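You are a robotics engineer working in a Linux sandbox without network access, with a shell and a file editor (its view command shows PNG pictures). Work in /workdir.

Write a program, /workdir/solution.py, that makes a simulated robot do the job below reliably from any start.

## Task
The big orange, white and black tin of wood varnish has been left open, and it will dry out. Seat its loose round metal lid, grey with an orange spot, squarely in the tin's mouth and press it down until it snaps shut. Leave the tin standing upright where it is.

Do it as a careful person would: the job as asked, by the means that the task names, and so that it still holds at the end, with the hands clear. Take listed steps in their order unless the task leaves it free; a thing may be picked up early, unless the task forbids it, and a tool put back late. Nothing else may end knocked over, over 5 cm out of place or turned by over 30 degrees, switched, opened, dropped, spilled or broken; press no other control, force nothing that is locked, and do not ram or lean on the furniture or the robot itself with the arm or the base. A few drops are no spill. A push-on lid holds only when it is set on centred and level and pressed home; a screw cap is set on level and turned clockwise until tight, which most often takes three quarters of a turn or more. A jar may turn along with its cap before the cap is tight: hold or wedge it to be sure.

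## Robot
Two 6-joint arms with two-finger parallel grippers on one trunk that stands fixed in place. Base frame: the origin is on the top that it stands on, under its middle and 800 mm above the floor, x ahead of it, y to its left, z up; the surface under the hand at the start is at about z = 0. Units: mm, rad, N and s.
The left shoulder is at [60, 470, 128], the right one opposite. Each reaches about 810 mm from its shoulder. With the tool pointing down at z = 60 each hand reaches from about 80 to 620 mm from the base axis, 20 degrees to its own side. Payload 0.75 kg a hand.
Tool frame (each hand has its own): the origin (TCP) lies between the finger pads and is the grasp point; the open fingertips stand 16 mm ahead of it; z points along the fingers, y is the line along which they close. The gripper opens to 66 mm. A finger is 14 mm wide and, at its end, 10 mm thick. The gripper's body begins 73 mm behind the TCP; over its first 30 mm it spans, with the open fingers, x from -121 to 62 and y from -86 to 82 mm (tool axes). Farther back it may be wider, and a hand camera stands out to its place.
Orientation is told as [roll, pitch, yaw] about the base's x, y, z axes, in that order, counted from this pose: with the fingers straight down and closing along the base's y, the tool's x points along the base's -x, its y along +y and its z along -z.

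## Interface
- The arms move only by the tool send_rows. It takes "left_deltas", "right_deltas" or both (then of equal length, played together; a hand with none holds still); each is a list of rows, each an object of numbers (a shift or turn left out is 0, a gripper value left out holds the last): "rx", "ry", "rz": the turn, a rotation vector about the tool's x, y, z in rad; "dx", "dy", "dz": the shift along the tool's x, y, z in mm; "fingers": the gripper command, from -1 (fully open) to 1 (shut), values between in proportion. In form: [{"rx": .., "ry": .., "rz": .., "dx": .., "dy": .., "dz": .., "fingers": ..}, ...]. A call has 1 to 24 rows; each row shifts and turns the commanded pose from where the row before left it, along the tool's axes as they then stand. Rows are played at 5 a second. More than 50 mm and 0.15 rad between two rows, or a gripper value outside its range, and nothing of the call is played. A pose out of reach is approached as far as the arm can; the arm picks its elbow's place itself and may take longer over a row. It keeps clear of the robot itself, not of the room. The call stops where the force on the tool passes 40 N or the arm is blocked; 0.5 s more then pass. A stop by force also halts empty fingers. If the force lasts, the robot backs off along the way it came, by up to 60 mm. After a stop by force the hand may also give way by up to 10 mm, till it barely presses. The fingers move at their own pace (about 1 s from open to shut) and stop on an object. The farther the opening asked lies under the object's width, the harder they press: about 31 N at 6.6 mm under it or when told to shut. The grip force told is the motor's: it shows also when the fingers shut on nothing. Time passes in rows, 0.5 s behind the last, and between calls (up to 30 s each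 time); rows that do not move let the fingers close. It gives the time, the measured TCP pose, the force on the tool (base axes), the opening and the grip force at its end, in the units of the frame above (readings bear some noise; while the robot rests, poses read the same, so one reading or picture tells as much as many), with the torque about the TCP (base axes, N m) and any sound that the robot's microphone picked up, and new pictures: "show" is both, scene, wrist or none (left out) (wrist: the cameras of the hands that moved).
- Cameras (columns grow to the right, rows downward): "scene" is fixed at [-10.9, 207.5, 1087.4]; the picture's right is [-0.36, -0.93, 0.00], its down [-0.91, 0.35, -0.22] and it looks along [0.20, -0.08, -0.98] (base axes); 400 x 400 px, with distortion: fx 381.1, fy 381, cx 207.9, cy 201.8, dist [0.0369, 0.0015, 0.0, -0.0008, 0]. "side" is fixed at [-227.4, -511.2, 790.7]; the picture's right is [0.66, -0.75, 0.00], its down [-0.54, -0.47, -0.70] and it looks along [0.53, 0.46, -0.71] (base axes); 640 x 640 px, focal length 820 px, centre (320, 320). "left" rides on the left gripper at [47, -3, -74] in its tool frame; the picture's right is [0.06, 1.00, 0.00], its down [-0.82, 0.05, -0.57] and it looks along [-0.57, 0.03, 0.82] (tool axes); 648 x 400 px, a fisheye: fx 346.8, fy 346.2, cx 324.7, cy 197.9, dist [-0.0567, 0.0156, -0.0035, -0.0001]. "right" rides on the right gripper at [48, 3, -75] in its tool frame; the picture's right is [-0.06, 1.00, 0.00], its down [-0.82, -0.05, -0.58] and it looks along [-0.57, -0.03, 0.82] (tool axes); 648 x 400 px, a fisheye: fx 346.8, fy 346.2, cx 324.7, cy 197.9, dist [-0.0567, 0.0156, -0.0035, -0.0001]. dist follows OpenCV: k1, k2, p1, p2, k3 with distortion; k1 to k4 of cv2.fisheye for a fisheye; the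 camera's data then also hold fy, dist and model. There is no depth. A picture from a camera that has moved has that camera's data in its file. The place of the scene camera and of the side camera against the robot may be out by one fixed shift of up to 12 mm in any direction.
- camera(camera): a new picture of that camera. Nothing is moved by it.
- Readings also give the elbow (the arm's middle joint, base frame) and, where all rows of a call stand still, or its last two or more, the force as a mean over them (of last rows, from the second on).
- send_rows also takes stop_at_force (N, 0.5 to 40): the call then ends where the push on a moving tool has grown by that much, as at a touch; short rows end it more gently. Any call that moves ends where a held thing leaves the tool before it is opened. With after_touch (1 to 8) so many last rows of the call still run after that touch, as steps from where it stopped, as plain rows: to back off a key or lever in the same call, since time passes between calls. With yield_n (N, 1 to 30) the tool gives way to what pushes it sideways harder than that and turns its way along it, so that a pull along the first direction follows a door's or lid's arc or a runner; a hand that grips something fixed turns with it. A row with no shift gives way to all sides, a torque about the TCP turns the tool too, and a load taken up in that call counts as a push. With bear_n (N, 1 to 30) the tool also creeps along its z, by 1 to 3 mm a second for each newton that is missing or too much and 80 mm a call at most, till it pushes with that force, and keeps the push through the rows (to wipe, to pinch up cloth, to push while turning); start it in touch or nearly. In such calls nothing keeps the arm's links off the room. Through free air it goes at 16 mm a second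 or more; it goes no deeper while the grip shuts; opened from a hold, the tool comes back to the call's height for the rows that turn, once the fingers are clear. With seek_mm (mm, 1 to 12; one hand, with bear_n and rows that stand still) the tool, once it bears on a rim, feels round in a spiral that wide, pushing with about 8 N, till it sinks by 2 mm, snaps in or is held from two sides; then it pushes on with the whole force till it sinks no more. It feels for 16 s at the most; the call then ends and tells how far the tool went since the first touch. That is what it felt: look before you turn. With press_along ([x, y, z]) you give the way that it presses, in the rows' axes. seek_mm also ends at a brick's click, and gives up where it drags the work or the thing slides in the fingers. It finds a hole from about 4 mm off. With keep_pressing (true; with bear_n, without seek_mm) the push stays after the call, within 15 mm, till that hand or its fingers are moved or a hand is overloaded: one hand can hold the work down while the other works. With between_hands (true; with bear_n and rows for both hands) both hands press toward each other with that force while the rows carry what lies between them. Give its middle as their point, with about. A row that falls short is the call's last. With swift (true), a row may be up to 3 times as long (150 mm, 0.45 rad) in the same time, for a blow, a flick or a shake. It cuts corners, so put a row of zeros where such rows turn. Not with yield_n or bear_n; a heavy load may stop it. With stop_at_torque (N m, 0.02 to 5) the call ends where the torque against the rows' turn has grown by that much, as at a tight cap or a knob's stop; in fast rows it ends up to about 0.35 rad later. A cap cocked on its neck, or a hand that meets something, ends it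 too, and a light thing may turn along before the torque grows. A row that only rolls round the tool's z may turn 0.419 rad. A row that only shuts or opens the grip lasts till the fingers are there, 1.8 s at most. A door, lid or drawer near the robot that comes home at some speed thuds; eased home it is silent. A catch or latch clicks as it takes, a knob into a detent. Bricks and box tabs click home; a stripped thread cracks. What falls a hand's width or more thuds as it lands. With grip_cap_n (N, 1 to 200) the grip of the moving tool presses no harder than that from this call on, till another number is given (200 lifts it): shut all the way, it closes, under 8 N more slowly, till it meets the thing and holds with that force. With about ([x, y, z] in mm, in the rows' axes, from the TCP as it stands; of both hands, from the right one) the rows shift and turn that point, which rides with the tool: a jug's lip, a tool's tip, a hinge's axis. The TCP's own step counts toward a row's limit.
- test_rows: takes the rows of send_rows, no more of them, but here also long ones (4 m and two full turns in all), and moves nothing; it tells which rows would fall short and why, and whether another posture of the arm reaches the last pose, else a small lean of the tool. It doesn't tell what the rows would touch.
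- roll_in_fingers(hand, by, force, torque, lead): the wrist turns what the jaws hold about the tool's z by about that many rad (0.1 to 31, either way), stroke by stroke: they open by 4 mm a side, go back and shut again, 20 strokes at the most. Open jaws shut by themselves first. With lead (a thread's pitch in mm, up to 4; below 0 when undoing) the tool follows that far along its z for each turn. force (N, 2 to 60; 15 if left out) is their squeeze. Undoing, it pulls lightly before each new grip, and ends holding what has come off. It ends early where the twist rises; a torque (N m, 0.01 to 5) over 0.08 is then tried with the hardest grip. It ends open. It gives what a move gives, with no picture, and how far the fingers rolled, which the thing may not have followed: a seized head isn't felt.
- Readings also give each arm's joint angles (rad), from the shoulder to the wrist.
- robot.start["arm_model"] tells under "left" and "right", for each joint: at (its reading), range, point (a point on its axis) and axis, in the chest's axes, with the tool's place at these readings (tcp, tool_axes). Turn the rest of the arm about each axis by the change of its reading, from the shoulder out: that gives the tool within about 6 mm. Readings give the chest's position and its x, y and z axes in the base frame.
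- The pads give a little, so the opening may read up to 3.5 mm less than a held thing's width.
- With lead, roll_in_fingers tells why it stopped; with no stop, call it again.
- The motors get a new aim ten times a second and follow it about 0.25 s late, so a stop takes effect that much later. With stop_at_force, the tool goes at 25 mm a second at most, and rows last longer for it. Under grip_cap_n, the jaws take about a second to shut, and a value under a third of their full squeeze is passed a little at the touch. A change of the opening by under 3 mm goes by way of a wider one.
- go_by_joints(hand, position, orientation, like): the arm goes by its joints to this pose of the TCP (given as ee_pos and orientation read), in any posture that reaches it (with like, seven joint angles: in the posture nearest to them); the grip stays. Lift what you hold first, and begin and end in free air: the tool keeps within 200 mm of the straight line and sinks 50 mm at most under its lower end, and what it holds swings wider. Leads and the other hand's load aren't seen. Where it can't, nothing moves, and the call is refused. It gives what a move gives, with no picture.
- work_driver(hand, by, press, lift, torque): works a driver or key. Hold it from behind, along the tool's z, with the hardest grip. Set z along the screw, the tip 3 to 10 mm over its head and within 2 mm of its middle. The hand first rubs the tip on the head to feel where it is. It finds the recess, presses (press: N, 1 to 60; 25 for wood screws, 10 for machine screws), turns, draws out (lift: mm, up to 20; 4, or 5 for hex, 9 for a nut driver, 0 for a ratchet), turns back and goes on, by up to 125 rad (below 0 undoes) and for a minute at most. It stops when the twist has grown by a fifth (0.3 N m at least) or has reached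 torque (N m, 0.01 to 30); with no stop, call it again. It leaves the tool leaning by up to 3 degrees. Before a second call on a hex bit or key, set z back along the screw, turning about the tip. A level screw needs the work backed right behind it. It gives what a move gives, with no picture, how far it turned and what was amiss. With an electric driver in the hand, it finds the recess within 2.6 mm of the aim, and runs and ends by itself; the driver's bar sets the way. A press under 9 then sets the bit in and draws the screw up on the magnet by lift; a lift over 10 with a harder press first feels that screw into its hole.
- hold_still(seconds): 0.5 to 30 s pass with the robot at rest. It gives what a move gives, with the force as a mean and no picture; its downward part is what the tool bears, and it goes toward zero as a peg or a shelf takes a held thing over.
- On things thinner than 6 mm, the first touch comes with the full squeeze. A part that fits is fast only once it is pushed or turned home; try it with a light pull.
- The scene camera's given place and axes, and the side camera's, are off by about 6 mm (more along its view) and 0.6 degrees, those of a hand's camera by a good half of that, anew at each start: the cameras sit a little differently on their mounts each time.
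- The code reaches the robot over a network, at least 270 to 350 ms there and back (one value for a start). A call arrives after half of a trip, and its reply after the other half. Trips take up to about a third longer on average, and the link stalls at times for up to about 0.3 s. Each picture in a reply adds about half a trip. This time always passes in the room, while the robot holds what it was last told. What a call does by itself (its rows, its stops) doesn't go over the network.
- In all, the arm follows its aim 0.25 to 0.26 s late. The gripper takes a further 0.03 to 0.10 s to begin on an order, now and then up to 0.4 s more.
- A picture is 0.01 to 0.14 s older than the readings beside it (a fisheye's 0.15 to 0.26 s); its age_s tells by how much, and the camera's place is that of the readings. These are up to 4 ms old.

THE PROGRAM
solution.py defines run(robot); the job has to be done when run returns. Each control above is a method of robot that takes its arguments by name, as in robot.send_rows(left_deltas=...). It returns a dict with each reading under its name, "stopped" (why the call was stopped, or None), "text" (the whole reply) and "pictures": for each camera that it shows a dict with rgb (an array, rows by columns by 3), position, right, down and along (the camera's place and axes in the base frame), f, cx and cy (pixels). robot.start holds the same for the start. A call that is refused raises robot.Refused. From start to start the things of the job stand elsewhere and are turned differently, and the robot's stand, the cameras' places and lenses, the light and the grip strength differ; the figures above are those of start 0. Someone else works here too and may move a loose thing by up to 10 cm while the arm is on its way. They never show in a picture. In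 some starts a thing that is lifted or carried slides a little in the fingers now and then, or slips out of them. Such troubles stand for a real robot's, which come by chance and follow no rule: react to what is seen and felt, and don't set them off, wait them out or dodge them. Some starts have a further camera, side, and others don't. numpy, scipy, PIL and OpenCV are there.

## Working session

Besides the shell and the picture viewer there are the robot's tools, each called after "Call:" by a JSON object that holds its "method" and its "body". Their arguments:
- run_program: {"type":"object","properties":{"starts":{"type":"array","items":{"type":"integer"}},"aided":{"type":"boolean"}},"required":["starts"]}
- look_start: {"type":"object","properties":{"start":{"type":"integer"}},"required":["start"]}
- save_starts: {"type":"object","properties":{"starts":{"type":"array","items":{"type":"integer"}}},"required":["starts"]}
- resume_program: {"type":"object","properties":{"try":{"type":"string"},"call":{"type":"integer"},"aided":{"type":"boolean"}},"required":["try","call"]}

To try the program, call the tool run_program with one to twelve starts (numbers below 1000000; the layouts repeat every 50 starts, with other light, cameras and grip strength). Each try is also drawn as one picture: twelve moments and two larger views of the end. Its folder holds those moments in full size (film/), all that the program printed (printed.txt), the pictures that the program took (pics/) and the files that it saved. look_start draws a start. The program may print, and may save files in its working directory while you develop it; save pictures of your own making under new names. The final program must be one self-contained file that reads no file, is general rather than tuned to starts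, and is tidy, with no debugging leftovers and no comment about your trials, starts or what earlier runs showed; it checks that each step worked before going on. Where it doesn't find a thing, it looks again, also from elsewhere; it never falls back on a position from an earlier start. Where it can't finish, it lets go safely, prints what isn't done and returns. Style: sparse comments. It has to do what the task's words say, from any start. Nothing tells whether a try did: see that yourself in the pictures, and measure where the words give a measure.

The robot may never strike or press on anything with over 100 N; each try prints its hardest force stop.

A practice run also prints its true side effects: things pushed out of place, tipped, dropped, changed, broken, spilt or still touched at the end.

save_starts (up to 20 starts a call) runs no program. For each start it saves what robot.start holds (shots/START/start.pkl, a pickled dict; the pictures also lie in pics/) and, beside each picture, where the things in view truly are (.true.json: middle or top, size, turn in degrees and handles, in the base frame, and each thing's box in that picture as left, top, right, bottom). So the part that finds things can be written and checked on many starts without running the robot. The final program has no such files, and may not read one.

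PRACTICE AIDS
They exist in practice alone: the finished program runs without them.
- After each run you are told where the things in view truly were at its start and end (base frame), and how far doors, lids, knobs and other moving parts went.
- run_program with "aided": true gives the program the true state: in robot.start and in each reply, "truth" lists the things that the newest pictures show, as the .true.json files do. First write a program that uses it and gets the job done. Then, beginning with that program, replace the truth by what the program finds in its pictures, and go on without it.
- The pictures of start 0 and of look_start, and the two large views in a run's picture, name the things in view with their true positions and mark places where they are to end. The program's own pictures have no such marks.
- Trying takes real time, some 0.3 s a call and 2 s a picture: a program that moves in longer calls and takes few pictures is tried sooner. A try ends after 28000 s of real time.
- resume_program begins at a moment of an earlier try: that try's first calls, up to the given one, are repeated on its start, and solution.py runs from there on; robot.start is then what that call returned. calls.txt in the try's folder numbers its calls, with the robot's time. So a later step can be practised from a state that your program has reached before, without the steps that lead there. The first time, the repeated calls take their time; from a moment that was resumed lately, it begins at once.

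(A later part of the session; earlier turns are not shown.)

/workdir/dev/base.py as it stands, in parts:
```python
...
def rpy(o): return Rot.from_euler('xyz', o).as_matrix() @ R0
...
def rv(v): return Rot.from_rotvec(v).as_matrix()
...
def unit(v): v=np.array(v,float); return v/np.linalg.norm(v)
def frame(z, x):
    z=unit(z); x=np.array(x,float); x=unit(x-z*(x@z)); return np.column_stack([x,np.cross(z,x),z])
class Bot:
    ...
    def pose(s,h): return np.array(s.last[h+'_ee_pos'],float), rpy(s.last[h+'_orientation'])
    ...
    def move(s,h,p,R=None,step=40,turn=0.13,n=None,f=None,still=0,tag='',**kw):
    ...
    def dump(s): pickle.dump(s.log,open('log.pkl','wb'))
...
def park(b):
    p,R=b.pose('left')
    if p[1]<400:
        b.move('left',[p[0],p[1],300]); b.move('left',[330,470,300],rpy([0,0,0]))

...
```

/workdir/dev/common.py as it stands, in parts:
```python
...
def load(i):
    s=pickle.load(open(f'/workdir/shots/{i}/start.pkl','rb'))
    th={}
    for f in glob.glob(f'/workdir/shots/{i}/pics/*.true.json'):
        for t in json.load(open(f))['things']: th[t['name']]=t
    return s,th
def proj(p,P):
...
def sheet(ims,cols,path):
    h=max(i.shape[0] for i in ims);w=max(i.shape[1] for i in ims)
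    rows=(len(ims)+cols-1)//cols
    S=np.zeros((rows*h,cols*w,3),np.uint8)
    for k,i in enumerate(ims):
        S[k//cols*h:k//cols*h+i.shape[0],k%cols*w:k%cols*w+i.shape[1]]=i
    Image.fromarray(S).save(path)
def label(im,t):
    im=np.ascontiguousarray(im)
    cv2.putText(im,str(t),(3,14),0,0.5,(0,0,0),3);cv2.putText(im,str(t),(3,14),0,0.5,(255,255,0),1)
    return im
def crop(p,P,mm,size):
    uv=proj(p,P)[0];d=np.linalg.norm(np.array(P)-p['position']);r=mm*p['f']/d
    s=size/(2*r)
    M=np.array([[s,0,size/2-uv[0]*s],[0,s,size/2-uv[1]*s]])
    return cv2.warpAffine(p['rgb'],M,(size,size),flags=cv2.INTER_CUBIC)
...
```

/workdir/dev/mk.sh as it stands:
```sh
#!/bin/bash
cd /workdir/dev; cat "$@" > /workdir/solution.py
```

Call:
{"method": "run_program", "body": {"starts": [0,3,12,33], "aided": true}}

```text
start 0: the program ran to its end; ended at 33 s after 16 calls; force stops 0; side effects: none; picture: runs/012_start0/film.png
truly, at the start (base frame, mm): wood varnish tin middle [68.0, -165.0, 59.0], turned -134.0 degrees; plywood offcut middle [410.0, 495.0, 5.0], turned -145.0 degrees; model table middle [310.0, 325.0, 51.0], turned 172.0 degrees; plywood offcut middle [385.0, 550.0, 5.0], turned 160.0 degrees; paint mixing cup middle [260.0, 435.0, 23.0], turned 180.0 degrees; beeswax block middle [275.0, 540.0, 11.0], turned -85.0 degrees; battery charger middle [520.0, 550.0, 14.0], turned -90.0 degrees; model stool middle [480.0, 290.0, 38.0], turned -168.0 degrees; sanding block middle [425.0, 660.0, 15.0], turned -176.0 degrees; sponge middle [275.0, 655.0, 16.0]; battery charger cord middle [574.0, 642.0, 11.0]; battery charger plug middle [628.0, 665.0, 78.0], turned -90.0 degrees; charging lead middle [603.0, 310.0, 2.0]; blue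 art brush middle [430.0, 205.0, 5.0], turned -3.0 degrees; rinsing glass middle [265.0, 205.0, 46.0], turned 180.0 degrees; red art brush middle [425.0, 165.0, 5.0], turned 3.0 degrees
truly, at the end (base frame, mm): wood varnish tin middle [51.0, -166.0, 59.0], turned -135.0 degrees; lid middle [160.0, -154.0, 2.0], turned 179.0 degrees; plywood offcut middle [410.0, 495.0, 5.0], turned -145.0 degrees; model table middle [310.0, 325.0, 51.0], turned 172.0 degrees; plywood offcut middle [385.0, 550.0, 5.0], turned 160.0 degrees; paint mixing cup middle [260.0, 435.0, 23.0], turned 180.0 degrees; beeswax block middle [275.0, 540.0, 11.0], turned -85.0 degrees; battery charger middle [520.0, 550.0, 14.0], turned -90.0 degrees; model stool middle [480.0, 290.0, 38.0], turned -168.0 degrees; sanding block middle [425.0, 660.0, 15.0], turned -176.0 degrees; lid of the green paint middle [270.0, 95.0, 45.0], turned 180.0 degrees; sponge middle [275.0, 655.0, 16.0]; pot of green paint middle [270.0, 95.0, 24.0], turned 180.0 degrees; battery charger cord middle [574.0, 642.0, 11.0]; lid of the blue paint middle [350.0, 95.0, 45.0], turned 180.0 degrees; battery charger plug middle [628.0, 665.0, 78.0], turned -90.0 degrees
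truly, parts that move: teach arm hand turns from 0 (shut) to 110 (open) degrees: 0 at the start, 0 to 0 on the way, 0 at the end
out [  9.5 -11.6  -7.3] [-2.6  3.7]
touch tilt 0 d 132 tin [0. 0.] A [-60.3   0.3  -0.8] 0.1 lean -3
pushed tilt 0 d 104 tin [-4.  0.] A [-19.1   3.5   1. ] 0.1 lean -3
arc 10 tilt 9 d 103 tin [-10.   0.] A [-11.8   5.7  16.7] 0.1 lean -3
arc 20 tilt 20 d 101 tin [-14.  -1.] A [-4.5  5.3 36.1] 0.1 lean -3
arc 30 tilt 31 d 97 tin [-16.  -1.] A [ 5.1  4.9 54. ] 0.0 lean -3
arc 40 tilt 43 d 90 tin [-17.  -1.] A [18.7  2.2 70.4] 0.0 lean 2
arc 50 tilt 57 d 81 tin [-17.  -1.] A [37.  2. 84.] 0.0 lean 9
arc 60 tilt 0 d 110 tin [-17.  -1.] A [51.8  2.  96.3] 0.0 lean 17

start 3: the program ran to its end; ended at 41 s after 19 calls; force stops 0; side effects: small paint tin/cap is still touched; picture: runs/012_start3/film.png
truly, at the start (base frame, mm): wood varnish tin middle [96.0, -159.0, 59.0], turned -33.0 degrees; plywood offcut middle [410.0, 495.0, 5.0], turned -145.0 degrees; model table middle [310.0, 325.0, 51.0], turned 172.0 degrees; plywood offcut middle [385.0, 550.0, 5.0], turned 160.0 degrees; paint mixing cup middle [260.0, 435.0, 23.0], turned 180.0 degrees; beeswax block middle [275.0, 540.0, 11.0], turned -85.0 degrees; battery charger middle [520.0, 550.0, 14.0], turned -90.0 degrees; model stool middle [480.0, 290.0, 38.0], turned -168.0 degrees; sanding block middle [425.0, 660.0, 15.0], turned -176.0 degrees; sponge middle [275.0, 655.0, 16.0]; battery charger plug middle [628.0, 665.0, 78.0], turned -90.0 degrees; charging lead middle [603.0, 310.0, 2.0]; blue art brush middle [430.0, 205.0, 5.0], turned -3.0 degrees; rinsing glass middle [265.0, 205.0, 46.0], turned 180.0 degrees; small wooden chair middle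 [627.0, -531.0, 165.0], turned 174.0 degrees; red art brush middle [425.0, 165.0, 5.0], turned 3.0 degrees
truly, at the end (base frame, mm): wood varnish tin middle [70.0, -160.0, 59.0], turned -31.0 degrees; lid middle [146.0, -155.0, 49.0], turned 155.0 degrees; plywood offcut middle [410.0, 495.0, 5.0], turned -145.0 degrees; model table middle [310.0, 325.0, 51.0], turned 172.0 degrees; plywood offcut middle [385.0, 550.0, 5.0], turned 160.0 degrees; paint mixing cup middle [260.0, 435.0, 23.0], turned 180.0 degrees; beeswax block middle [275.0, 540.0, 11.0], turned -85.0 degrees; battery charger middle [520.0, 550.0, 14.0], turned -90.0 degrees; model stool middle [480.0, 290.0, 38.0], turned -168.0 degrees; sanding block middle [425.0, 660.0, 15.0], turned -176.0 degrees; lid of the green paint middle [270.0, 95.0, 45.0], turned 180.0 degrees; sponge middle [275.0, 655.0, 16.0]; pot of green paint middle [270.0, 95.0, 24.0], turned 180.0 degrees; battery charger plug middle [628.0, 665.0, 78.0], turned -90.0 degrees; lid of the blue paint middle [350.0, 95.0, 45.0], turned 180.0 degrees; charging lead middle [603.0, 310.0, 2.0]
truly, parts that move: teach arm fore link turns from 0 (shut) to 100 (open) degrees: 0 at the start, 0 to 0 on the way, 0 at the end; teach arm hand turns from 0 (shut) to 110 (open) degrees: 0 at the start, 0 to 0 on the way, 0 at the end
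in [-2.   0.2  1.4] [ 1.9 -1.3]
touch tilt 0 d 120 tin [0. 0.] A [-62.    1.   -1.2] 0.2 lean 5
pushed tilt 0 d 104 tin [-3.  0.] A [-33.5   5.2  -1.8] 1.5 lean 5
arc 10 tilt 9 d 103 tin [-9.  1.] A [-25.3   7.8  13.1] 1.6 lean 6
arc 20 tilt 19 d 101 tin [-12.   1.] A [-18.    6.7  31.5] 1.5 lean 6
arc 30 tilt 30 d 97 tin [-14.   1.] A [-7.4  6.2 48.6] 2.0 lean 6
arc 40 tilt 40 d 93 tin [-16.   1.] A [ 4.   4.7 63.6] 2.7 lean 10
arc 50 tilt 51 d 86 tin [-17.   1.] A [18.7  4.2 77.3] 1.0 lean 17
arc 60 tilt 62 d 85 tin [-25.   0.] A [34.4  3.2 88.4] 0.0 lean 24
arc 66 tilt 69 d 79 tin [-26.  -1.] A [47.3  3.1 94.5] 0.1 lean 35
arc 66 tilt 69 d 77 tin [-26.  -1.] A [48.   2.1 92.9] 0.0 lean 45
arc 66 tilt 70 d 76 tin [-26.  -1.] A [50.1  2.2 91.9] 0.0 lean 55

start 12: the program ran to its end; ended at 37 s after 18 calls; force stops 0; side effects: none; picture: runs/012_start12/film.png
truly, at the start (base frame, mm): wood varnish tin middle [62.0, -122.0, 59.0], turned -81.0 degrees; plywood offcut middle [410.0, 495.0, 5.0], turned -145.0 degrees; model table middle [310.0, 325.0, 51.0], turned 172.0 degrees; plywood offcut middle [385.0, 550.0, 5.0], turned 160.0 degrees; paint mixing cup middle [260.0, 435.0, 23.0], turned -180.0 degrees; beeswax block middle [275.0, 540.0, 11.0], turned -85.0 degrees; battery charger middle [520.0, 550.0, 14.0], turned -90.0 degrees; model stool middle [480.0, 290.0, 38.0], turned -168.0 degrees; sanding block middle [425.0, 660.0, 15.0], turned -176.0 degrees; sponge middle [275.0, 655.0, 16.0]; charging lead middle [602.0, 310.0, 2.0]; blue art brush middle [430.0, 205.0, 5.0], turned -3.0 degrees; rinsing glass middle [265.0, 205.0, 46.0], turned 180.0 degrees; red art brush middle [425.0, 165.0, 5.0], turned 3.0 degrees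; small wooden chair middle [627.0, -531.0, 165.0], turned 174.0 degrees; lid of the red paint middle [430.0, 95.0, 45.0], turned 180.0 degrees
truly, at the end (base frame, mm): wood varnish tin middle [43.0, -118.0, 59.0], turned -81.0 degrees; lid middle [153.0, -144.0, 2.0], turned 175.0 degrees; plywood offcut middle [410.0, 495.0, 5.0], turned -145.0 degrees; model table middle [310.0, 325.0, 51.0], turned 172.0 degrees; plywood offcut middle [385.0, 550.0, 5.0], turned 160.0 degrees; paint mixing cup middle [260.0, 435.0, 23.0], turned -180.0 degrees; beeswax block middle [275.0, 540.0, 11.0], turned -85.0 degrees; battery charger middle [520.0, 550.0, 14.0], turned -90.0 degrees; model stool middle [480.0, 290.0, 38.0], turned -168.0 degrees; sanding block middle [425.0, 660.0, 15.0], turned -176.0 degrees; lid of the green paint middle [270.0, 95.0, 45.0], turned 180.0 degrees; pot of green paint middle [270.0, 95.0, 24.0], turned 180.0 degrees; sponge middle [275.0, 655.0, 16.0]; lid of the blue paint middle [350.0, 95.0, 45.0], turned 180.0 degrees; pot of blue paint middle [350.0, 95.0, 24.0], turned 180.0 degrees; charging lead middle [602.0, 310.0, 2.0]
truly, parts that move: teach arm fore link turns from 0 (shut) to 100 (open) degrees: 0 at the start, 0 to 0 on the way, 0 at the end; teach arm upper link turns from 0 (shut) to 60 (open) degrees: -0 at the start, -0 to -0 on the way, -0 at the end; teach arm hand turns from 0 (shut) to 110 (open) degrees: 0 at the start, 0 to 0 on the way, 0 at the end
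out [ 3.6 -3.2 -7.1] [-2.4  1.2]
touch tilt 0 d 142 tin [0. 0.] A [-60.2   0.4  -0.9] 0.2 lean -3
pushed tilt 0 d 105 tin [-4.  1.] A [-8.7  0.9  1.5] 0.2 lean -4
arc 10 tilt 8 d 104 tin [-10.   2.] A [-1.8  5.8 15.5] 0.0 lean -3
arc 20 tilt 19 d 103 tin [-15.   3.] A [ 7.   4.6 34.4] 0.1 lean -4
arc 30 tilt 30 d 98 tin [-16.   3.] A [16.2  3.  52.4] 0.0 lean -4
arc 40 tilt 41 d 92 tin [-18.   4.] A [29.8  1.5 68.7] 0.0 lean 1
arc 50 tilt 56 d 83 tin [-19.   4.] A [49.3  2.6 79.3] 0.1 lean 8
arc 60 tilt 66 d 76 tin [-19.   4.] A [65.2  2.1 90.4] 0.1 lean 17
arc 66 tilt 0 d 113 tin [-19.   4.] A [ 74.3   1.2 100.1] 0.0 lean 26

start 33: the program ran to its end; ended at 26 s after 13 calls; force stops 0; side effects: none; picture: runs/012_start33/film.png
truly, at the start (base frame, mm): wood varnish tin middle [164.0, 40.0, 59.0], turned -1.0 degrees; lid of the blue paint middle [350.0, 145.0, 45.0], turned 180.0 degrees; lid of the green paint middle [270.0, 145.0, 45.0], turned 180.0 degrees; lid of the red paint middle [430.0, 145.0, 45.0], turned 180.0 degrees; pot of blue paint middle [350.0, 145.0, 24.0], turned 180.0 degrees; pot of green paint middle [270.0, 145.0, 24.0], turned 180.0 degrees; pot of red paint middle [430.0, 145.0, 24.0], turned 180.0 degrees; rinsing glass middle [265.0, 255.0, 46.0], turned 180.0 degrees; red art brush middle [425.0, 215.0, 5.0], turned 3.0 degrees; stirring stick middle [480.0, 95.0, 2.0], turned -4.0 degrees; blue art brush middle [430.0, 255.0, 5.0], turned -3.0 degrees; teach arm upper link middle [563.0, -42.0, 127.0], turned to -0.0 degrees (shut 0.0, open 60.0); teach arm fore link middle [554.0, -68.0, 90.0], turned to 0.0 degrees (shut 0.0, open 100.0); lid middle [200.0, -105.0, 2.0], turned 180.0 degrees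; model table middle [310.0, 375.0, 51.0], turned 172.0 degrees; model stool middle [480.0, 340.0, 38.0], turned -168.0 degrees
truly, at the end (base frame, mm): wood varnish tin middle [164.0, 42.0, 59.0], turned -1.0 degrees; lid middle [185.0, -62.0, 2.0], turned -173.0 degrees; lid of the green paint middle [270.0, 145.0, 45.0], turned 180.0 degrees; pot of green paint middle [270.0, 145.0, 24.0], turned 180.0 degrees; model table middle [310.0, 375.0, 51.0], turned 172.0 degrees; lid of the blue paint middle [350.0, 145.0, 45.0], turned 180.0 degrees; pot of blue paint middle [350.0, 145.0, 24.0], turned 180.0 degrees; paint mixing cup middle [260.0, 485.0, 23.0], turned 180.0 degrees; plywood offcut middle [410.0, 545.0, 5.0], turned -145.0 degrees; model stool middle [480.0, 340.0, 38.0], turned -168.0 degrees; beeswax block middle [275.0, 590.0, 11.0], turned -85.0 degrees; lid of the red paint middle [430.0, 145.0, 45.0], turned 180.0 degrees; pot of red paint middle [430.0, 145.0, 24.0], turned 180.0 degrees; plywood offcut middle [385.0, 600.0, 5.0], turned 160.0 degrees; stirring stick middle [480.0, 95.0, 2.0], turned -4.0 degrees; rinsing glass middle [265.0, 255.0, 46.0], turned 180.0 degrees
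truly, parts that move: teach arm upper link turns from 0 (shut) to 60 (open) degrees: -0 at the start, -0 to -0 on the way, -0 at the end; teach arm fore link turns from 0 (shut) to 100 (open) degrees: 0 at the start, 0 to 0 on the way, 0 at the end; teach arm hand turns from 0 (shut) to 110 (open) degrees: 0 at the start, 0 to 0 on the way, 0 at the end; teach arm swivel turns from 0 (shut) to -45 (open) degrees: -0 at the start, -0 to -0 on the way, -0 at the end
in [-2.9  2.6  2.3] [ 3.2 -1.5]
touch tilt 0 d 149 tin [0. 0.] A [-63.1   2.2  -0.7] 0.1 lean 5
pushed tilt 0 d 104 tin [0. 0.] A [-9.3  3.7 -1.2] 0.1 lean 4
arc 10 tilt 0 d 106 tin [0. 2.] A [-6.   2.9 10.5] 0.1 lean 3
arc 20 tilt 0 d 106 tin [0. 2.] A [ 5.1  3.9 27.4] 0.0 lean 4
```

```bash
cd /workdir/dev; python - <<'E'
from common import *
import glob
fs=sorted(glob.glob('../runs/012_start3/pics/*right.png'))[5:]
sheet([label(np.array(Image.open(f).convert('RGB'))[:330,84:564].copy(),f[-13:]) for f in fs],3,'v.png')
E
```

```text
(no output)
```

View /workdir/dev/v.png

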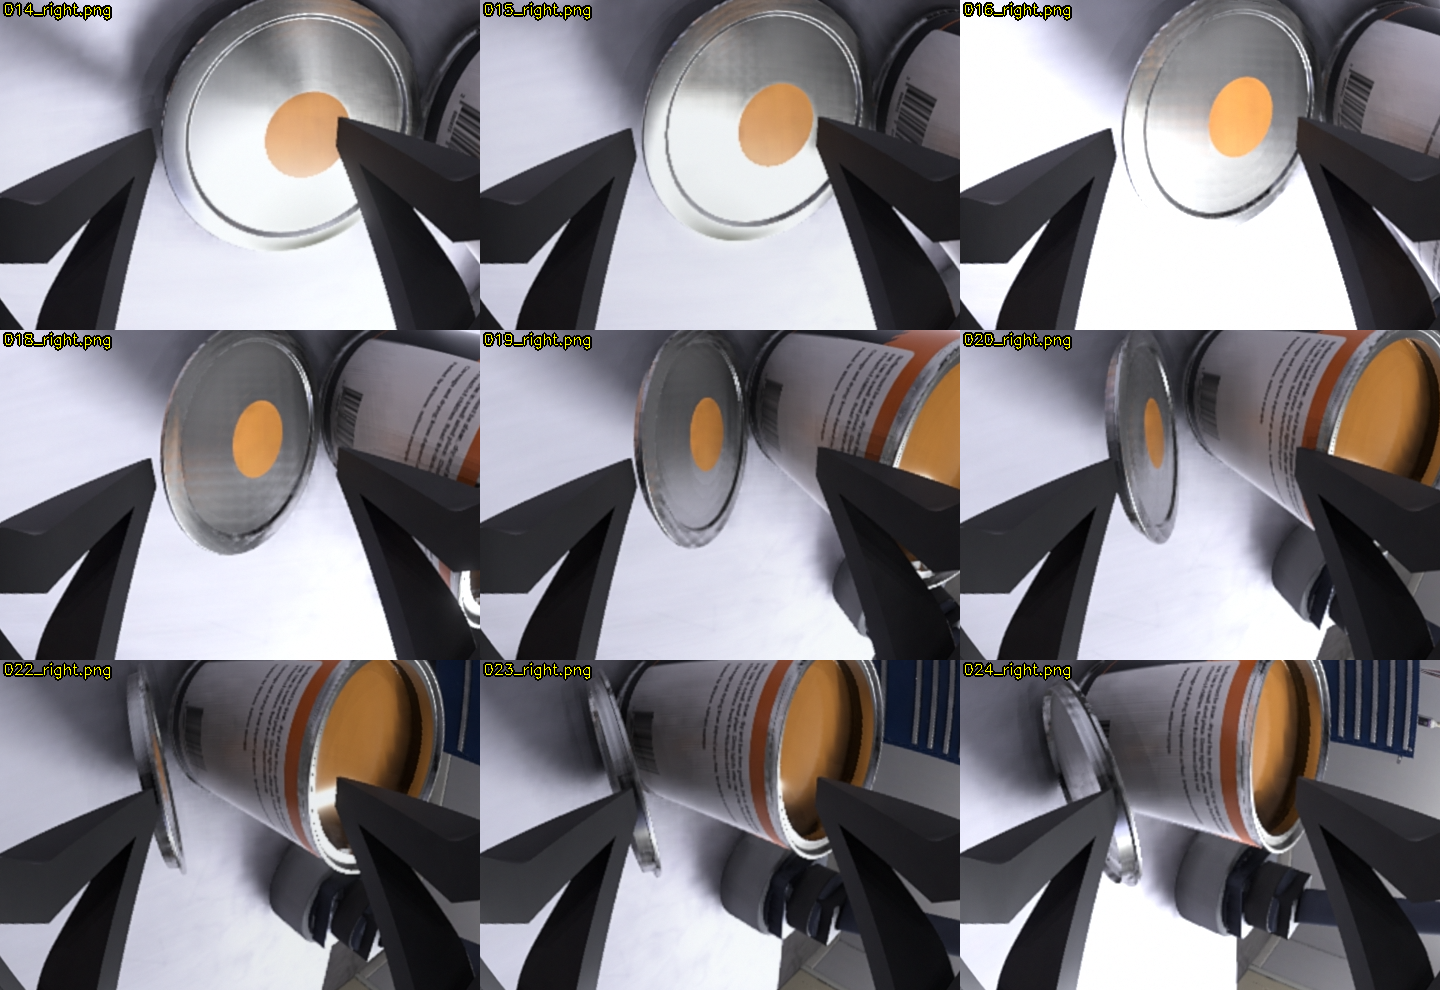

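View /workdir/runs/012_start3/film.png

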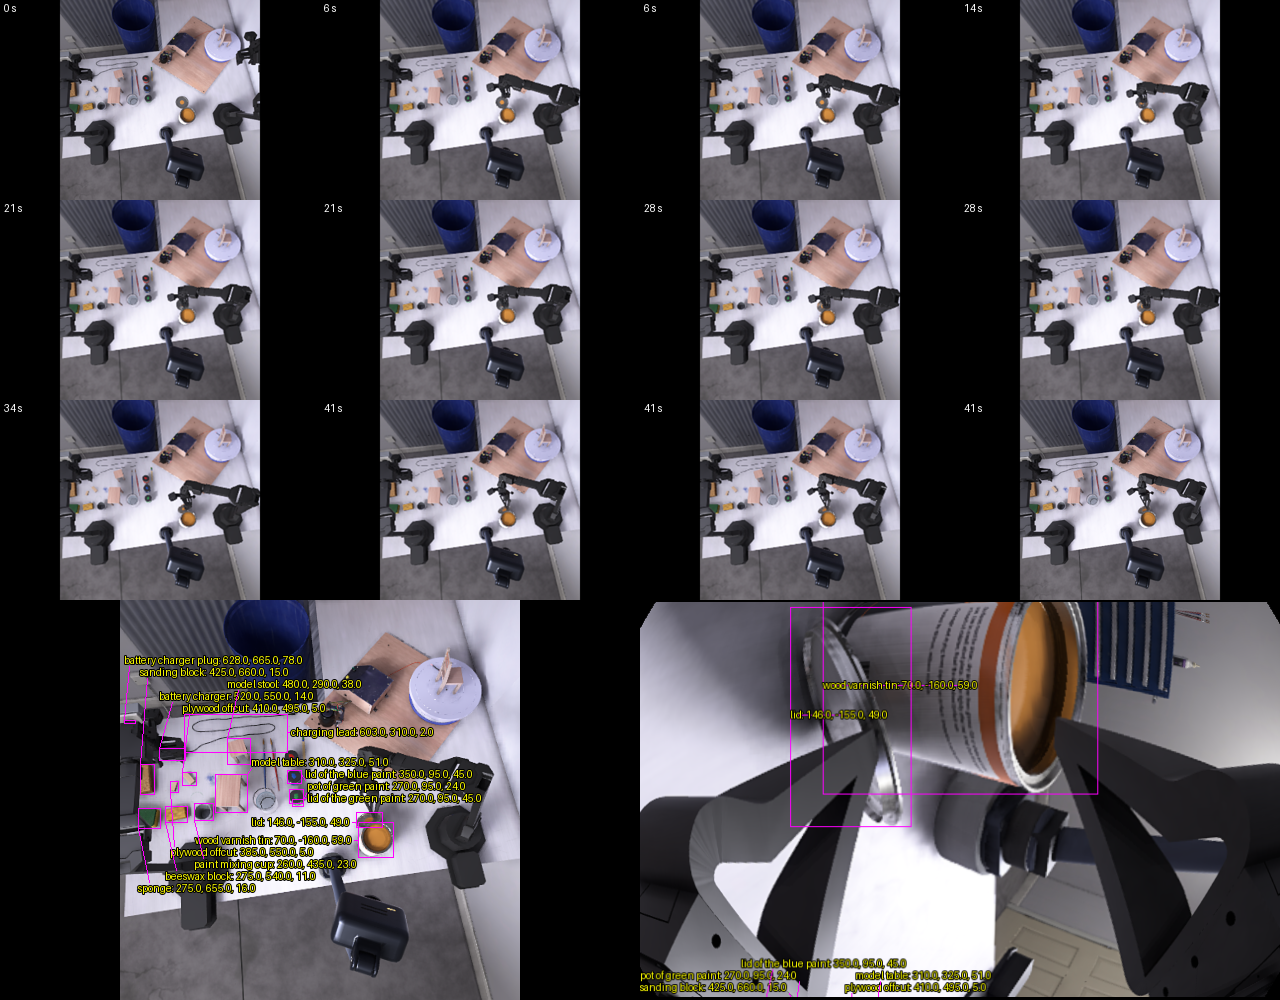

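```bash
cd /workdir
cd dev; python - <<'E'
from common import *
s,th=load(0)
print(s.keys()); import pprint
pprint.pprint(s['arm_model'],width=200,compact=True)
print(s['text'][:1500])
E
cat ../runs/012_start3/calls.txt | head -8 | cut -c1-300
```

```text
dict_keys(['stopped', 'text', 'time_s', 'left_ee_pos', 'left_orientation', 'left_ft_force', 'left_torque', 'left_opening', 'left_finger_force', 'left_joint angles', 'left_elbow', 'right_ee_pos', 'right_orientation', 'right_ft_force', 'right_torque', 'right_opening', 'right_finger_force', 'right_joint angles', 'right_elbow', 'chest position', 'chest axes', 'pictures', 'arm_model'])
{'left': {'at': [0.0014, -0.06737, 0.0, 1.73014, -0.00105, 1.49069, 0.00175],
          'axis': [[0.0, 0.0, -1.0], [0.0015, 1.0, 0.0], [0.0, 0.0, 0.0], [0.0015, 1.0, 0.0], [-0.9958, 0.0015, 0.0919], [0.0016, 1.0, 0.0011], [0.0118, -0.0011, 0.9999]],
          'point': [[60.0, 470.0, -48.0], [60.0, 470.0, 0.0], [60.0, 470.0, 0.0], [99.2, 469.9, 303.4], [298.4, 469.7, 285.0], [397.9, 469.5, 275.8], [396.7, 469.6, 171.1]],
          'range': [[-3.05433, 3.05433], [-1.81514, 1.22173], [0.0, 0.0], [0.03491, 3.10669], [-3.05433, 3.05433], [-1.8326, 2.19911], [-3.05433, 3.05433]],
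          'slides': [False, False, False, False, False, False, False],
          'tcp': [395.7, 469.7, 76.1],
          'tool_axes': [[-0.9999, -0.001, 0.011], [-0.001, 1.0, 0.0011], [-0.011, 0.0011, -0.9999]]},
 'right': {'at': [0.49742, -0.29531, 0.0, 1.50954, -0.00052, 1.93348, 0.49777],
           'axis': [[0.0, 0.0, 1.0], [-0.4772, 0.8788, 0.0], [0.0, 0.0, 0.0], [-0.4772, 0.8788, 0.0], [0.8235, 0.4472, 0.349], [-0.4771, 0.8789, -0.0005], [-0.0052, -0.0034, -1.0]],
           'point': [[60.0, -470.0, -48.0], [60.0, -470.0, 0.0], [60.0, -470.0, 0.0], [33.3, -484.5, 304.4], [198.0, -395.0, 374.2], [280.4, -350.3, 409.1], [279.9, -350.7, 304.3]],
           'range': [[-3.05433, 3.05433], [-1.81514, 1.22173], [0.0, 0.0], [0.03491, 3.10669], [-3.05433, 3.05433], [-1.8326, 2.19911], [-3.05433, 3.05433]],
           'slides': [False, False, False, False, False, False, False],
           'tcp': [279.4, -351.0, 209.3],
           'tool_axes': [[-1.0, 0.0013, 0.0044], [0.0013, 1.0, -0.0034], [-0.0044, -0.0034, -1.0]]}}
time_s: 0.0
left_ee_pos: [395.8, 469.7, 204.1]
left_orientation: [0.002, 0.011, 0.0]
left_ft_force: [0.2, -0.3, 1.0]
left_torque: [0.0, 0.02, -0.04]
left_opening: 66.1
left_finger_force: 0.2
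left_joint angles: [0.002, -0.068, 0.0, 1.73, -0.002, 1.491, 0.002]
left_elbow: [98.7, 471.3, 432.9]
right_ee_pos: [279.3, -351.2, 337.4]
right_orientation: [-0.004, 0.005, -0.002]
right_ft_force: [-0.5, 0.3, 0.1]
right_torque: [-0.04, -0.03, -0.04]
right_opening: 66.1
right_finger_force: 0.1
right_joint angles: [0.497, -0.295, 0.0, 1.51, 0.0, 1.934, 0.497]
right_elbow: [33.9, -484.3, 432.1]
chest position: [-0.0, -0.1, 128.1]
chest axes: [[1.0, -0.0004, 0.0], [0.0004, 1.0, 0.0], [0.0, 0.0, 1.0]]
1 2.6 s send_rows
2 6.2 s send_rows
3 8.1 s send_rows
4 9.4 s send_rows
5 10.5 s send_rows
6 14.0 s send_rows
7 15.0 s send_rows
8 17.6 s send_rows
```

```bash
cd /workdir; cat > dev/kin.py <<'E'
def Ry(a): return rv([0,a,0])
def Rx(a): return rv([a,0,0])
MT=np.array([[0,0,1.],[0,1,0],[-1,0,0]])
class Kin:
    def __init__(s,start,h):
        m=start['arm_model'][h]; P=np.array(m['point']); s.S=P[1]+start['chest position']
        s.a=np.linalg.norm(P[3]-P[1]); s.b=np.linalg.norm(P[5]-P[3]); s.c=np.linalg.norm(m['tcp']-P[5])
    def fk(s,q):
        A=rv([0,0,q[0]]); E=s.S+A@Ry(q[1])@[0,0,s.a]; B=A@Ry(q[1]+q[2]); W=E+B[:,0]*s.b
        R=B@Rx(q[3])@Ry(q[4])@Rx(q[5])@MT
        return W+R[:,2]*s.c,R
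    def ik(s,p,R):
        W=p-R[:,2]*s.c-s.S; r=np.hypot(*W[:2]); d=np.linalg.norm(W)
        q0=np.arctan2(W[1],W[0]); q1=np.arctan2(r,W[2])-np.arccos((s.a**2+d*d-s.b**2)/(2*s.a*d))
        q2=np.pi/2-np.arccos((s.a**2+s.b**2-d*d)/(2*s.a*s.b))
        G=(rv([0,0,q0])@Ry(q1+q2)).T@R@MT.T
        return np.array([q0,q1,q2,np.arctan2(G[1,0],-G[2,0]),np.arccos(G[0,0]),np.arctan2(G[0,1],G[0,2])])
E
cat > dev/e10.py <<'E'
def run(robot):
    b=Bot(robot); h='right'; b.quiet=True; park(b); K=Kin(robot.start,h); out=[]
    rng=np.random.default_rng(1)
    def go(q):
        p,R=K.fk(q); b.move(h,p,R,step=25,turn=.08)
        out.append((q.copy(),K.ik(*b.pose(h)),b.last[h+'_joint angles'],b.last[h+'_ft_force']))
    for p,z,x in [([250,-150,200],[0,0,-1],[0,1,0]),([200,0,200],[0,.5,-1],[0,1,0]),([200,-250,220],[-.6,0,-1],[0,1,0]),([200,-100,230],[-.5,1,-.2],[1,0,0])]:
        q0=K.ik(np.array(p,float),frame(z,x)); b.move(h,*K.fk(q0))
        for k in range(4):
            sg=rng.choice([-1,1],6) if k%2==0 else -sg
            go(q0-sg*.07); go(q0); go(q0+sg*.012)
            go(q0); go(q0-sg*.012); go(q0-sg*.03)
    pickle.dump(out,open('id.pkl','wb'))
E
dev/mk.sh base.py kin.py e10.py
```

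```text
(no output)
```

Call:
{"method": "run_program", "body": {"starts": [3,12,133], "aided": true}}

```text
start 3: the program ran to its end; ended at 125 s after 100 calls; force stops 0; side effects: none; picture: runs/013_start3/film.png
truly, at the start (base frame, mm): wood varnish tin middle [96.0, -159.0, 59.0], turned -33.0 degrees; plywood offcut middle [410.0, 495.0, 5.0], turned -145.0 degrees; model table middle [310.0, 325.0, 51.0], turned 172.0 degrees; plywood offcut middle [385.0, 550.0, 5.0], turned 160.0 degrees; paint mixing cup middle [260.0, 435.0, 23.0], turned 180.0 degrees; beeswax block middle [275.0, 540.0, 11.0], turned -85.0 degrees; battery charger middle [520.0, 550.0, 14.0], turned -90.0 degrees; model stool middle [480.0, 290.0, 38.0], turned -168.0 degrees; sanding block middle [425.0, 660.0, 15.0], turned -176.0 degrees; sponge middle [275.0, 655.0, 16.0]; battery charger plug middle [628.0, 665.0, 78.0], turned -90.0 degrees; charging lead middle [603.0, 310.0, 2.0]; blue art brush middle [430.0, 205.0, 5.0], turned -3.0 degrees; rinsing glass middle [265.0, 205.0, 46.0], turned 180.0 degrees; small wooden chair middle [627.0, -531.0, 165.0], turned 174.0 degrees; red art brush middle [425.0, 165.0, 5.0], turned 3.0 degrees
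truly, at the end (base frame, mm): wood varnish tin middle [96.0, -159.0, 59.0], turned -33.0 degrees; plywood offcut middle [410.0, 495.0, 5.0], turned -145.0 degrees; model table middle [310.0, 325.0, 51.0], turned 172.0 degrees; plywood offcut middle [385.0, 550.0, 5.0], turned 160.0 degrees; lid middle [216.0, -155.0, 2.0], turned 179.0 degrees; paint mixing cup middle [260.0, 435.0, 23.0], turned 180.0 degrees; beeswax block middle [275.0, 540.0, 11.0], turned -85.0 degrees; battery charger middle [520.0, 550.0, 14.0], turned -90.0 degrees; model stool middle [480.0, 290.0, 38.0], turned -168.0 degrees; lid of the green paint middle [270.0, 95.0, 45.0], turned 180.0 degrees; sanding block middle [425.0, 660.0, 15.0], turned -176.0 degrees; pot of green paint middle [270.0, 95.0, 24.0], turned 180.0 degrees; sponge middle [275.0, 655.0, 16.0]; lid of the blue paint middle [350.0, 95.0, 45.0], turned 180.0 degrees; pot of blue paint middle [350.0, 95.0, 24.0], turned 180.0 degrees; battery charger plug middle [628.0, 665.0, 78.0], turned -90.0 degrees
truly, parts that move: teach arm fore link turns from 0 (shut) to 100 (open) degrees: 0 at the start, 0 to 0 on the way, 0 at the end; teach arm upper link turns from 0 (shut) to 60 (open) degrees: -0 at the start, -0 to -0 on the way, -0 at the end

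start 12: the program ran to its end; ended at 121 s after 100 calls; force stops 0; side effects: none; picture: runs/013_start12/film.png
truly, at the start (base frame, mm): wood varnish tin middle [62.0, -122.0, 59.0], turned -81.0 degrees; plywood offcut middle [410.0, 495.0, 5.0], turned -145.0 degrees; model table middle [310.0, 325.0, 51.0], turned 172.0 degrees; plywood offcut middle [385.0, 550.0, 5.0], turned 160.0 degrees; paint mixing cup middle [260.0, 435.0, 23.0], turned -180.0 degrees; beeswax block middle [275.0, 540.0, 11.0], turned -85.0 degrees; battery charger middle [520.0, 550.0, 14.0], turned -90.0 degrees; model stool middle [480.0, 290.0, 38.0], turned -168.0 degrees; sanding block middle [425.0, 660.0, 15.0], turned -176.0 degrees; sponge middle [275.0, 655.0, 16.0]; charging lead middle [602.0, 310.0, 2.0]; blue art brush middle [430.0, 205.0, 5.0], turned -3.0 degrees; rinsing glass middle [265.0, 205.0, 46.0], turned 180.0 degrees; red art brush middle [425.0, 165.0, 5.0], turned 3.0 degrees; small wooden chair middle [627.0, -531.0, 165.0], turned 174.0 degrees; lid of the red paint middle [430.0, 95.0, 45.0], turned 180.0 degrees
truly, at the end (base frame, mm): wood varnish tin middle [62.0, -122.0, 59.0], turned -81.0 degrees; plywood offcut middle [410.0, 495.0, 5.0], turned -145.0 degrees; model table middle [310.0, 325.0, 51.0], turned 172.0 degrees; plywood offcut middle [385.0, 550.0, 5.0], turned 160.0 degrees; paint mixing cup middle [260.0, 435.0, 23.0], turned -180.0 degrees; beeswax block middle [275.0, 540.0, 11.0], turned -85.0 degrees; battery charger middle [520.0, 550.0, 14.0], turned -90.0 degrees; lid middle [200.0, -155.0, 2.0], turned 180.0 degrees; model stool middle [480.0, 290.0, 38.0], turned -168.0 degrees; sanding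 block middle [425.0, 660.0, 15.0], turned -176.0 degrees; lid of the green paint middle [270.0, 95.0, 45.0], turned 180.0 degrees; sponge middle [275.0, 655.0, 16.0]; pot of green paint middle [270.0, 95.0, 24.0], turned 180.0 degrees; lid of the blue paint middle [350.0, 95.0, 45.0], turned 180.0 degrees; pot of blue paint middle [350.0, 95.0, 24.0], turned 180.0 degrees; charging lead middle [602.0, 310.0, 2.0]
truly, parts that move: teach arm fore link turns from 0 (shut) to 100 (open) degrees: 0 at the start, 0 to 0 on the way, 0 at the end; teach arm upper link turns from 0 (shut) to 60 (open) degrees: -0 at the start, -0 to -0 on the way, -0 at the end

start 133: the program ran to its end; ended at 129 s after 102 calls; force stops 0; side effects: none; picture: runs/013_start133/film.png
truly, at the start (base frame, mm): wood varnish tin middle [164.0, 40.0, 59.0], turned -1.0 degrees; lid of the blue paint middle [350.0, 145.0, 45.0], turned 180.0 degrees; lid of the green paint middle [270.0, 145.0, 45.0], turned 180.0 degrees; lid of the red paint middle [430.0, 145.0, 45.0], turned 180.0 degrees; pot of blue paint middle [350.0, 145.0, 24.0], turned 180.0 degrees; pot of green paint middle [270.0, 145.0, 24.0], turned 180.0 degrees; rinsing glass middle [265.0, 255.0, 46.0], turned 180.0 degrees; pot of red paint middle [430.0, 145.0, 24.0], turned 180.0 degrees; red art brush middle [425.0, 215.0, 5.0], turned 3.0 degrees; model table middle [310.0, 375.0, 51.0], turned 172.0 degrees; blue art brush middle [430.0, 255.0, 5.0], turned -3.0 degrees; stirring stick middle [480.0, 95.0, 2.0], turned -4.0 degrees; lid middle [200.0, -105.0, 2.0], turned 180.0 degrees; model stool middle [480.0, 340.0, 38.0], turned -168.0 degrees; teach arm upper link middle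 [563.0, -42.0, 127.0], turned to -0.0 degrees (shut 0.0, open 60.0); teach arm fore link middle [554.0, -68.0, 90.0], turned to 0.0 degrees (shut 0.0, open 100.0)
truly, at the end (base frame, mm): wood varnish tin middle [164.0, 40.0, 59.0], turned -1.0 degrees; lid middle [200.0, -105.0, 2.0], turned 180.0 degrees; model table middle [310.0, 375.0, 51.0], turned 172.0 degrees; paint mixing cup middle [260.0, 485.0, 23.0], turned 180.0 degrees; lid of the green paint middle [270.0, 145.0, 45.0], turned 180.0 degrees; plywood offcut middle [410.0, 545.0, 5.0], turned -145.0 degrees; beeswax block middle [275.0, 590.0, 11.0], turned -85.0 degrees; model stool middle [480.0, 340.0, 38.0], turned -168.0 degrees; plywood offcut middle [385.0, 600.0, 5.0], turned 160.0 degrees; pot of green paint middle [270.0, 145.0, 24.0], turned 180.0 degrees; lid of the blue paint middle [350.0, 145.0, 45.0], turned 180.0 degrees; rinsing glass middle [265.0, 255.0, 46.0], turned 180.0 degrees; pot of blue paint middle [350.0, 145.0, 24.0], turned 180.0 degrees; battery charger middle [520.0, 600.0, 14.0], turned -90.0 degrees; sponge middle [275.0, 705.0, 16.0]; teach arm upper link middle [563.0, -42.0, 127.0], turned to -0.0 degrees (shut 0.0, open 60.0)
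truly, parts that move: teach arm upper link turns from 0 (shut) to 60 (open) degrees: -0 at the start, -0 to -0 on the way, -0 at the end; teach arm fore link turns from 0 (shut) to 100 (open) degrees: 0 at the start, 0 to 0 on the way, 0 at the end; teach arm hand turns from 0 (shut) to 110 (open) degrees: 0 at the start, 0 to 0 on the way, 0 at the end; teach arm swivel turns from 0 (shut) to -45 (open) degrees: -0 at the start, -0 to -0 on the way, -0 at the end
```

```bash
cd /workdir/dev; python - <<'E'
import pickle,numpy as np
np.set_printoptions(precision=1,suppress=True,linewidth=200)
for st in (3,12,133):
    o=pickle.load(open(f'../runs/013_start{st}/id.pkl','rb'))
    qc=np.array([x[0] for x in o]); qm=np.array([x[1] for x in o]); e=(qm-qc)*1000
    if st==3:
        print('canon - reading',(qm[:3]-np.delete(np.array([x[2] for x in o[:3]]),2,1))*1000)
        for k in range(12): print(k,(qc[k]-qc[1])*1000,e[k])
    for b in range(4):
        i=np.arange(b*24+1,b*24+24,6); sg=np.sign(qc[i]-qc[i-1])
        up=(e[i]*(sg>0)).sum(0)/2; dn=(e[i]*(sg<0)).sum(0)/2
        print(st,b,'q',qc[i[0]],'mid',(up+dn)/2,'half',(dn-up)/2)
E
```

```text
canon - reading [[   -0.2   197.7 -1768.9    -0.4     1.9     0.3]
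 [   -0.1   198.1 -1769.1    -1.4     1.4     1.7]
 [   -0.7   197.2 -1769.4    -0.9     0.3     1.4]]
0 [ 70. -70. -70. -70.  70.  70.] [-2.2 35.1  4.5 -5.4  2.2 -3.5]
1 [0. 0. 0. 0. 0. 0.] [  4.9  -6.4  -4.7 -11.4   6.7   3.9]
2 [-12.  12.  12.  12. -12. -12.] [  6.3  -6.3  -3.  -12.9   2.6   4.5]
3 [0. 0. 0. 0. 0. 0.] [-2.1  8.2  8.5 -8.3 -3.  -3.1]
4 [ 12. -12. -12. -12.  12.  12.] [-0.8 19.4 13.4 -8.6 -7.2 -1. ]
5 [ 30. -30. -30. -30.  30.  30.] [-0.7 27.8 15.8 -5.7 -7.1 -0.5]
6 [-70.  70.  70.  70. -70. -70.] [  6.8  -3.8  -9.9 -13.7  11.6   4.2]
7 [0. 0. 0. 0. 0. 0.] [ 3.5 28.2 17.3 -9.7 -5.9  0. ]
8 [ 12. -12. -12. -12.  12.  12.] [ 1.2 31.3 11.  -6.7  1.7 -2. ]
9 [0. 0. 0. 0. 0. 0.] [ 10.2  15.9   0.7 -11.5   6.8   4.4]
10 [-12.  12.  12.  12. -12. -12.] [  7.1   3.7  -4.7 -10.6   6.2  10.3]
11 [-30.  30.  30.  30. -30. -30.] [  7.5  -6.2  -2.3 -14.1   6.    7. ]
3 0 q [ 1.   0.2 -0.2  0.   1.5  2.6] mid [  5.   12.    5.9 -10.3   0.5   5.3] half [ 2.9 19.5 12.2  2.   7.6  3.5]
3 1 q [ 1.2  0.4 -0.2  0.2  1.   2.7] mid [  4.2  16.9   9.1 -14.5  -0.7   4.3] half [ 2.8 20.3  8.2  5.2  4.9  6.9]
3 2 q [0.7 0.1 0.  0.4 1.8 2.3] mid [  4.9   9.9  -0.9 -11.2   0.6   3.6] half [ 5.  16.2  9.6  3.8  6.6  3.3]
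3 3 q [0.7 0.2 0.4 1.6 1.3 2.7] mid [ -2.4   6.7   1.4 -17.6  -6.2   3.3] half [ 5.4 16.3  5.   5.4  5.6  5. ]
12 0 q [ 1.   0.2 -0.2  0.   1.5  2.6] mid [ 3.9 11.7  2.4 -9.7  1.7  5. ] half [ 2.8 18.3  9.9  3.5  4.9  5. ]
12 1 q [ 1.2  0.4 -0.2  0.2  1.   2.7] mid [  5.3  15.8   2.9 -16.9   3.1   6.9] half [ 2.9 20.4  9.3  4.2  6.7  4.6]
12 2 q [0.7 0.1 0.  0.4 1.8 2.3] mid [ 2.1  6.3  1.  -7.6 -0.6  2.1] half [ 3.7 17.8  9.3  5.8  6.4  4.4]
12 3 q [0.7 0.2 0.4 1.6 1.3 2.7] mid [ -1.2   4.3   1.7 -12.7  -4.4   3.5] half [ 3.6 17.1 10.   7.   6.8  7.5]
133 0 q [ 1.   0.2 -0.2  0.   1.5  2.6] mid [ 2.1  4.4 -0.8 -3.3  2.9  4.6] half [ 2.4 16.6  8.4  3.   3.1  3.2]
133 1 q [ 1.2  0.4 -0.2  0.2  1.   2.7] mid [ 0.9  8.  -1.2 -8.4  4.3  2.4] half [ 2.3 16.7  4.7  3.1  0.5  4.7]
133 2 q [0.7 0.1 0.  0.4 1.8 2.3] mid [-3.4  1.3 -3.1 -1.6  3.8 -3.5] half [ 4.3 15.6 10.1  3.1  4.4  4.7]
133 3 q [0.7 0.2 0.4 1.6 1.3 2.7] mid [-5.5 -0.5 -1.3 -8.6  4.1  3.5] half [ 5.4 17.1  8.2  3.3  6.5  0.7]
```

```bash
cd /workdir
cd dev; python - <<'E'
from common import *
exec(open('base.py').read())
ims=[]
L=[]
for i in range(60):
    s,th=load(i)
    if 'side' not in s['pictures']: continue
    p=s['pictures']['side']
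    for h in ('left','right'):
        T=np.array(s[h+'_ee_pos']); R=rpy(s[h+'_orientation']); c=T-R[:,2]*80
        uv=proj(p,c)[0]
        if 110<uv[0]<530 and 110<uv[1]<530:
            d=R.T@unit(c-p['position']); L.append((i,h,d))
L.sort(key=lambda x:abs(x[2][2]))
for i,h,d in L[:8]:
    print(i,h,np.round(d*10))
    s,th=load(i); p=dict(s['pictures']['side']); T=np.array(s[h+'_ee_pos']); R=rpy(s[h+'_orientation']); c=T-R[:,2]*80
    im=(255*(p['rgb']/255.)**.55).astype(np.uint8)
    for P,col in (([0,0,17],(255,0,0)),([-121,0,-73],(0,255,0)),([-121,0,-103],(0,255,0)),([62,0,-73],(0,255,255)),([0,86,-73],(255,255,0)),([0,-86,-73],(255,255,0)),([0,0,-200],(255,0,255))):
        cv2.circle(im,tuple(int(x) for x in proj(p,T+R@P)[0]),2,col,-1)
    p['rgb']=im; ims.append(label(crop(p,c,170,380),f'{i}{h}'))
sheet(ims,4,'v.png')
E
```

```text
35 left [-4.  8.  4.]
41 left [-7.  5.  5.]
33 left [-6.  6.  5.]
1 right [-8.  2.  6.]
48 right [-7.  5.  6.]
41 right [-8.  1.  6.]
34 left [-3.  7.  6.]
8 left [-6.  5.  6.]
```

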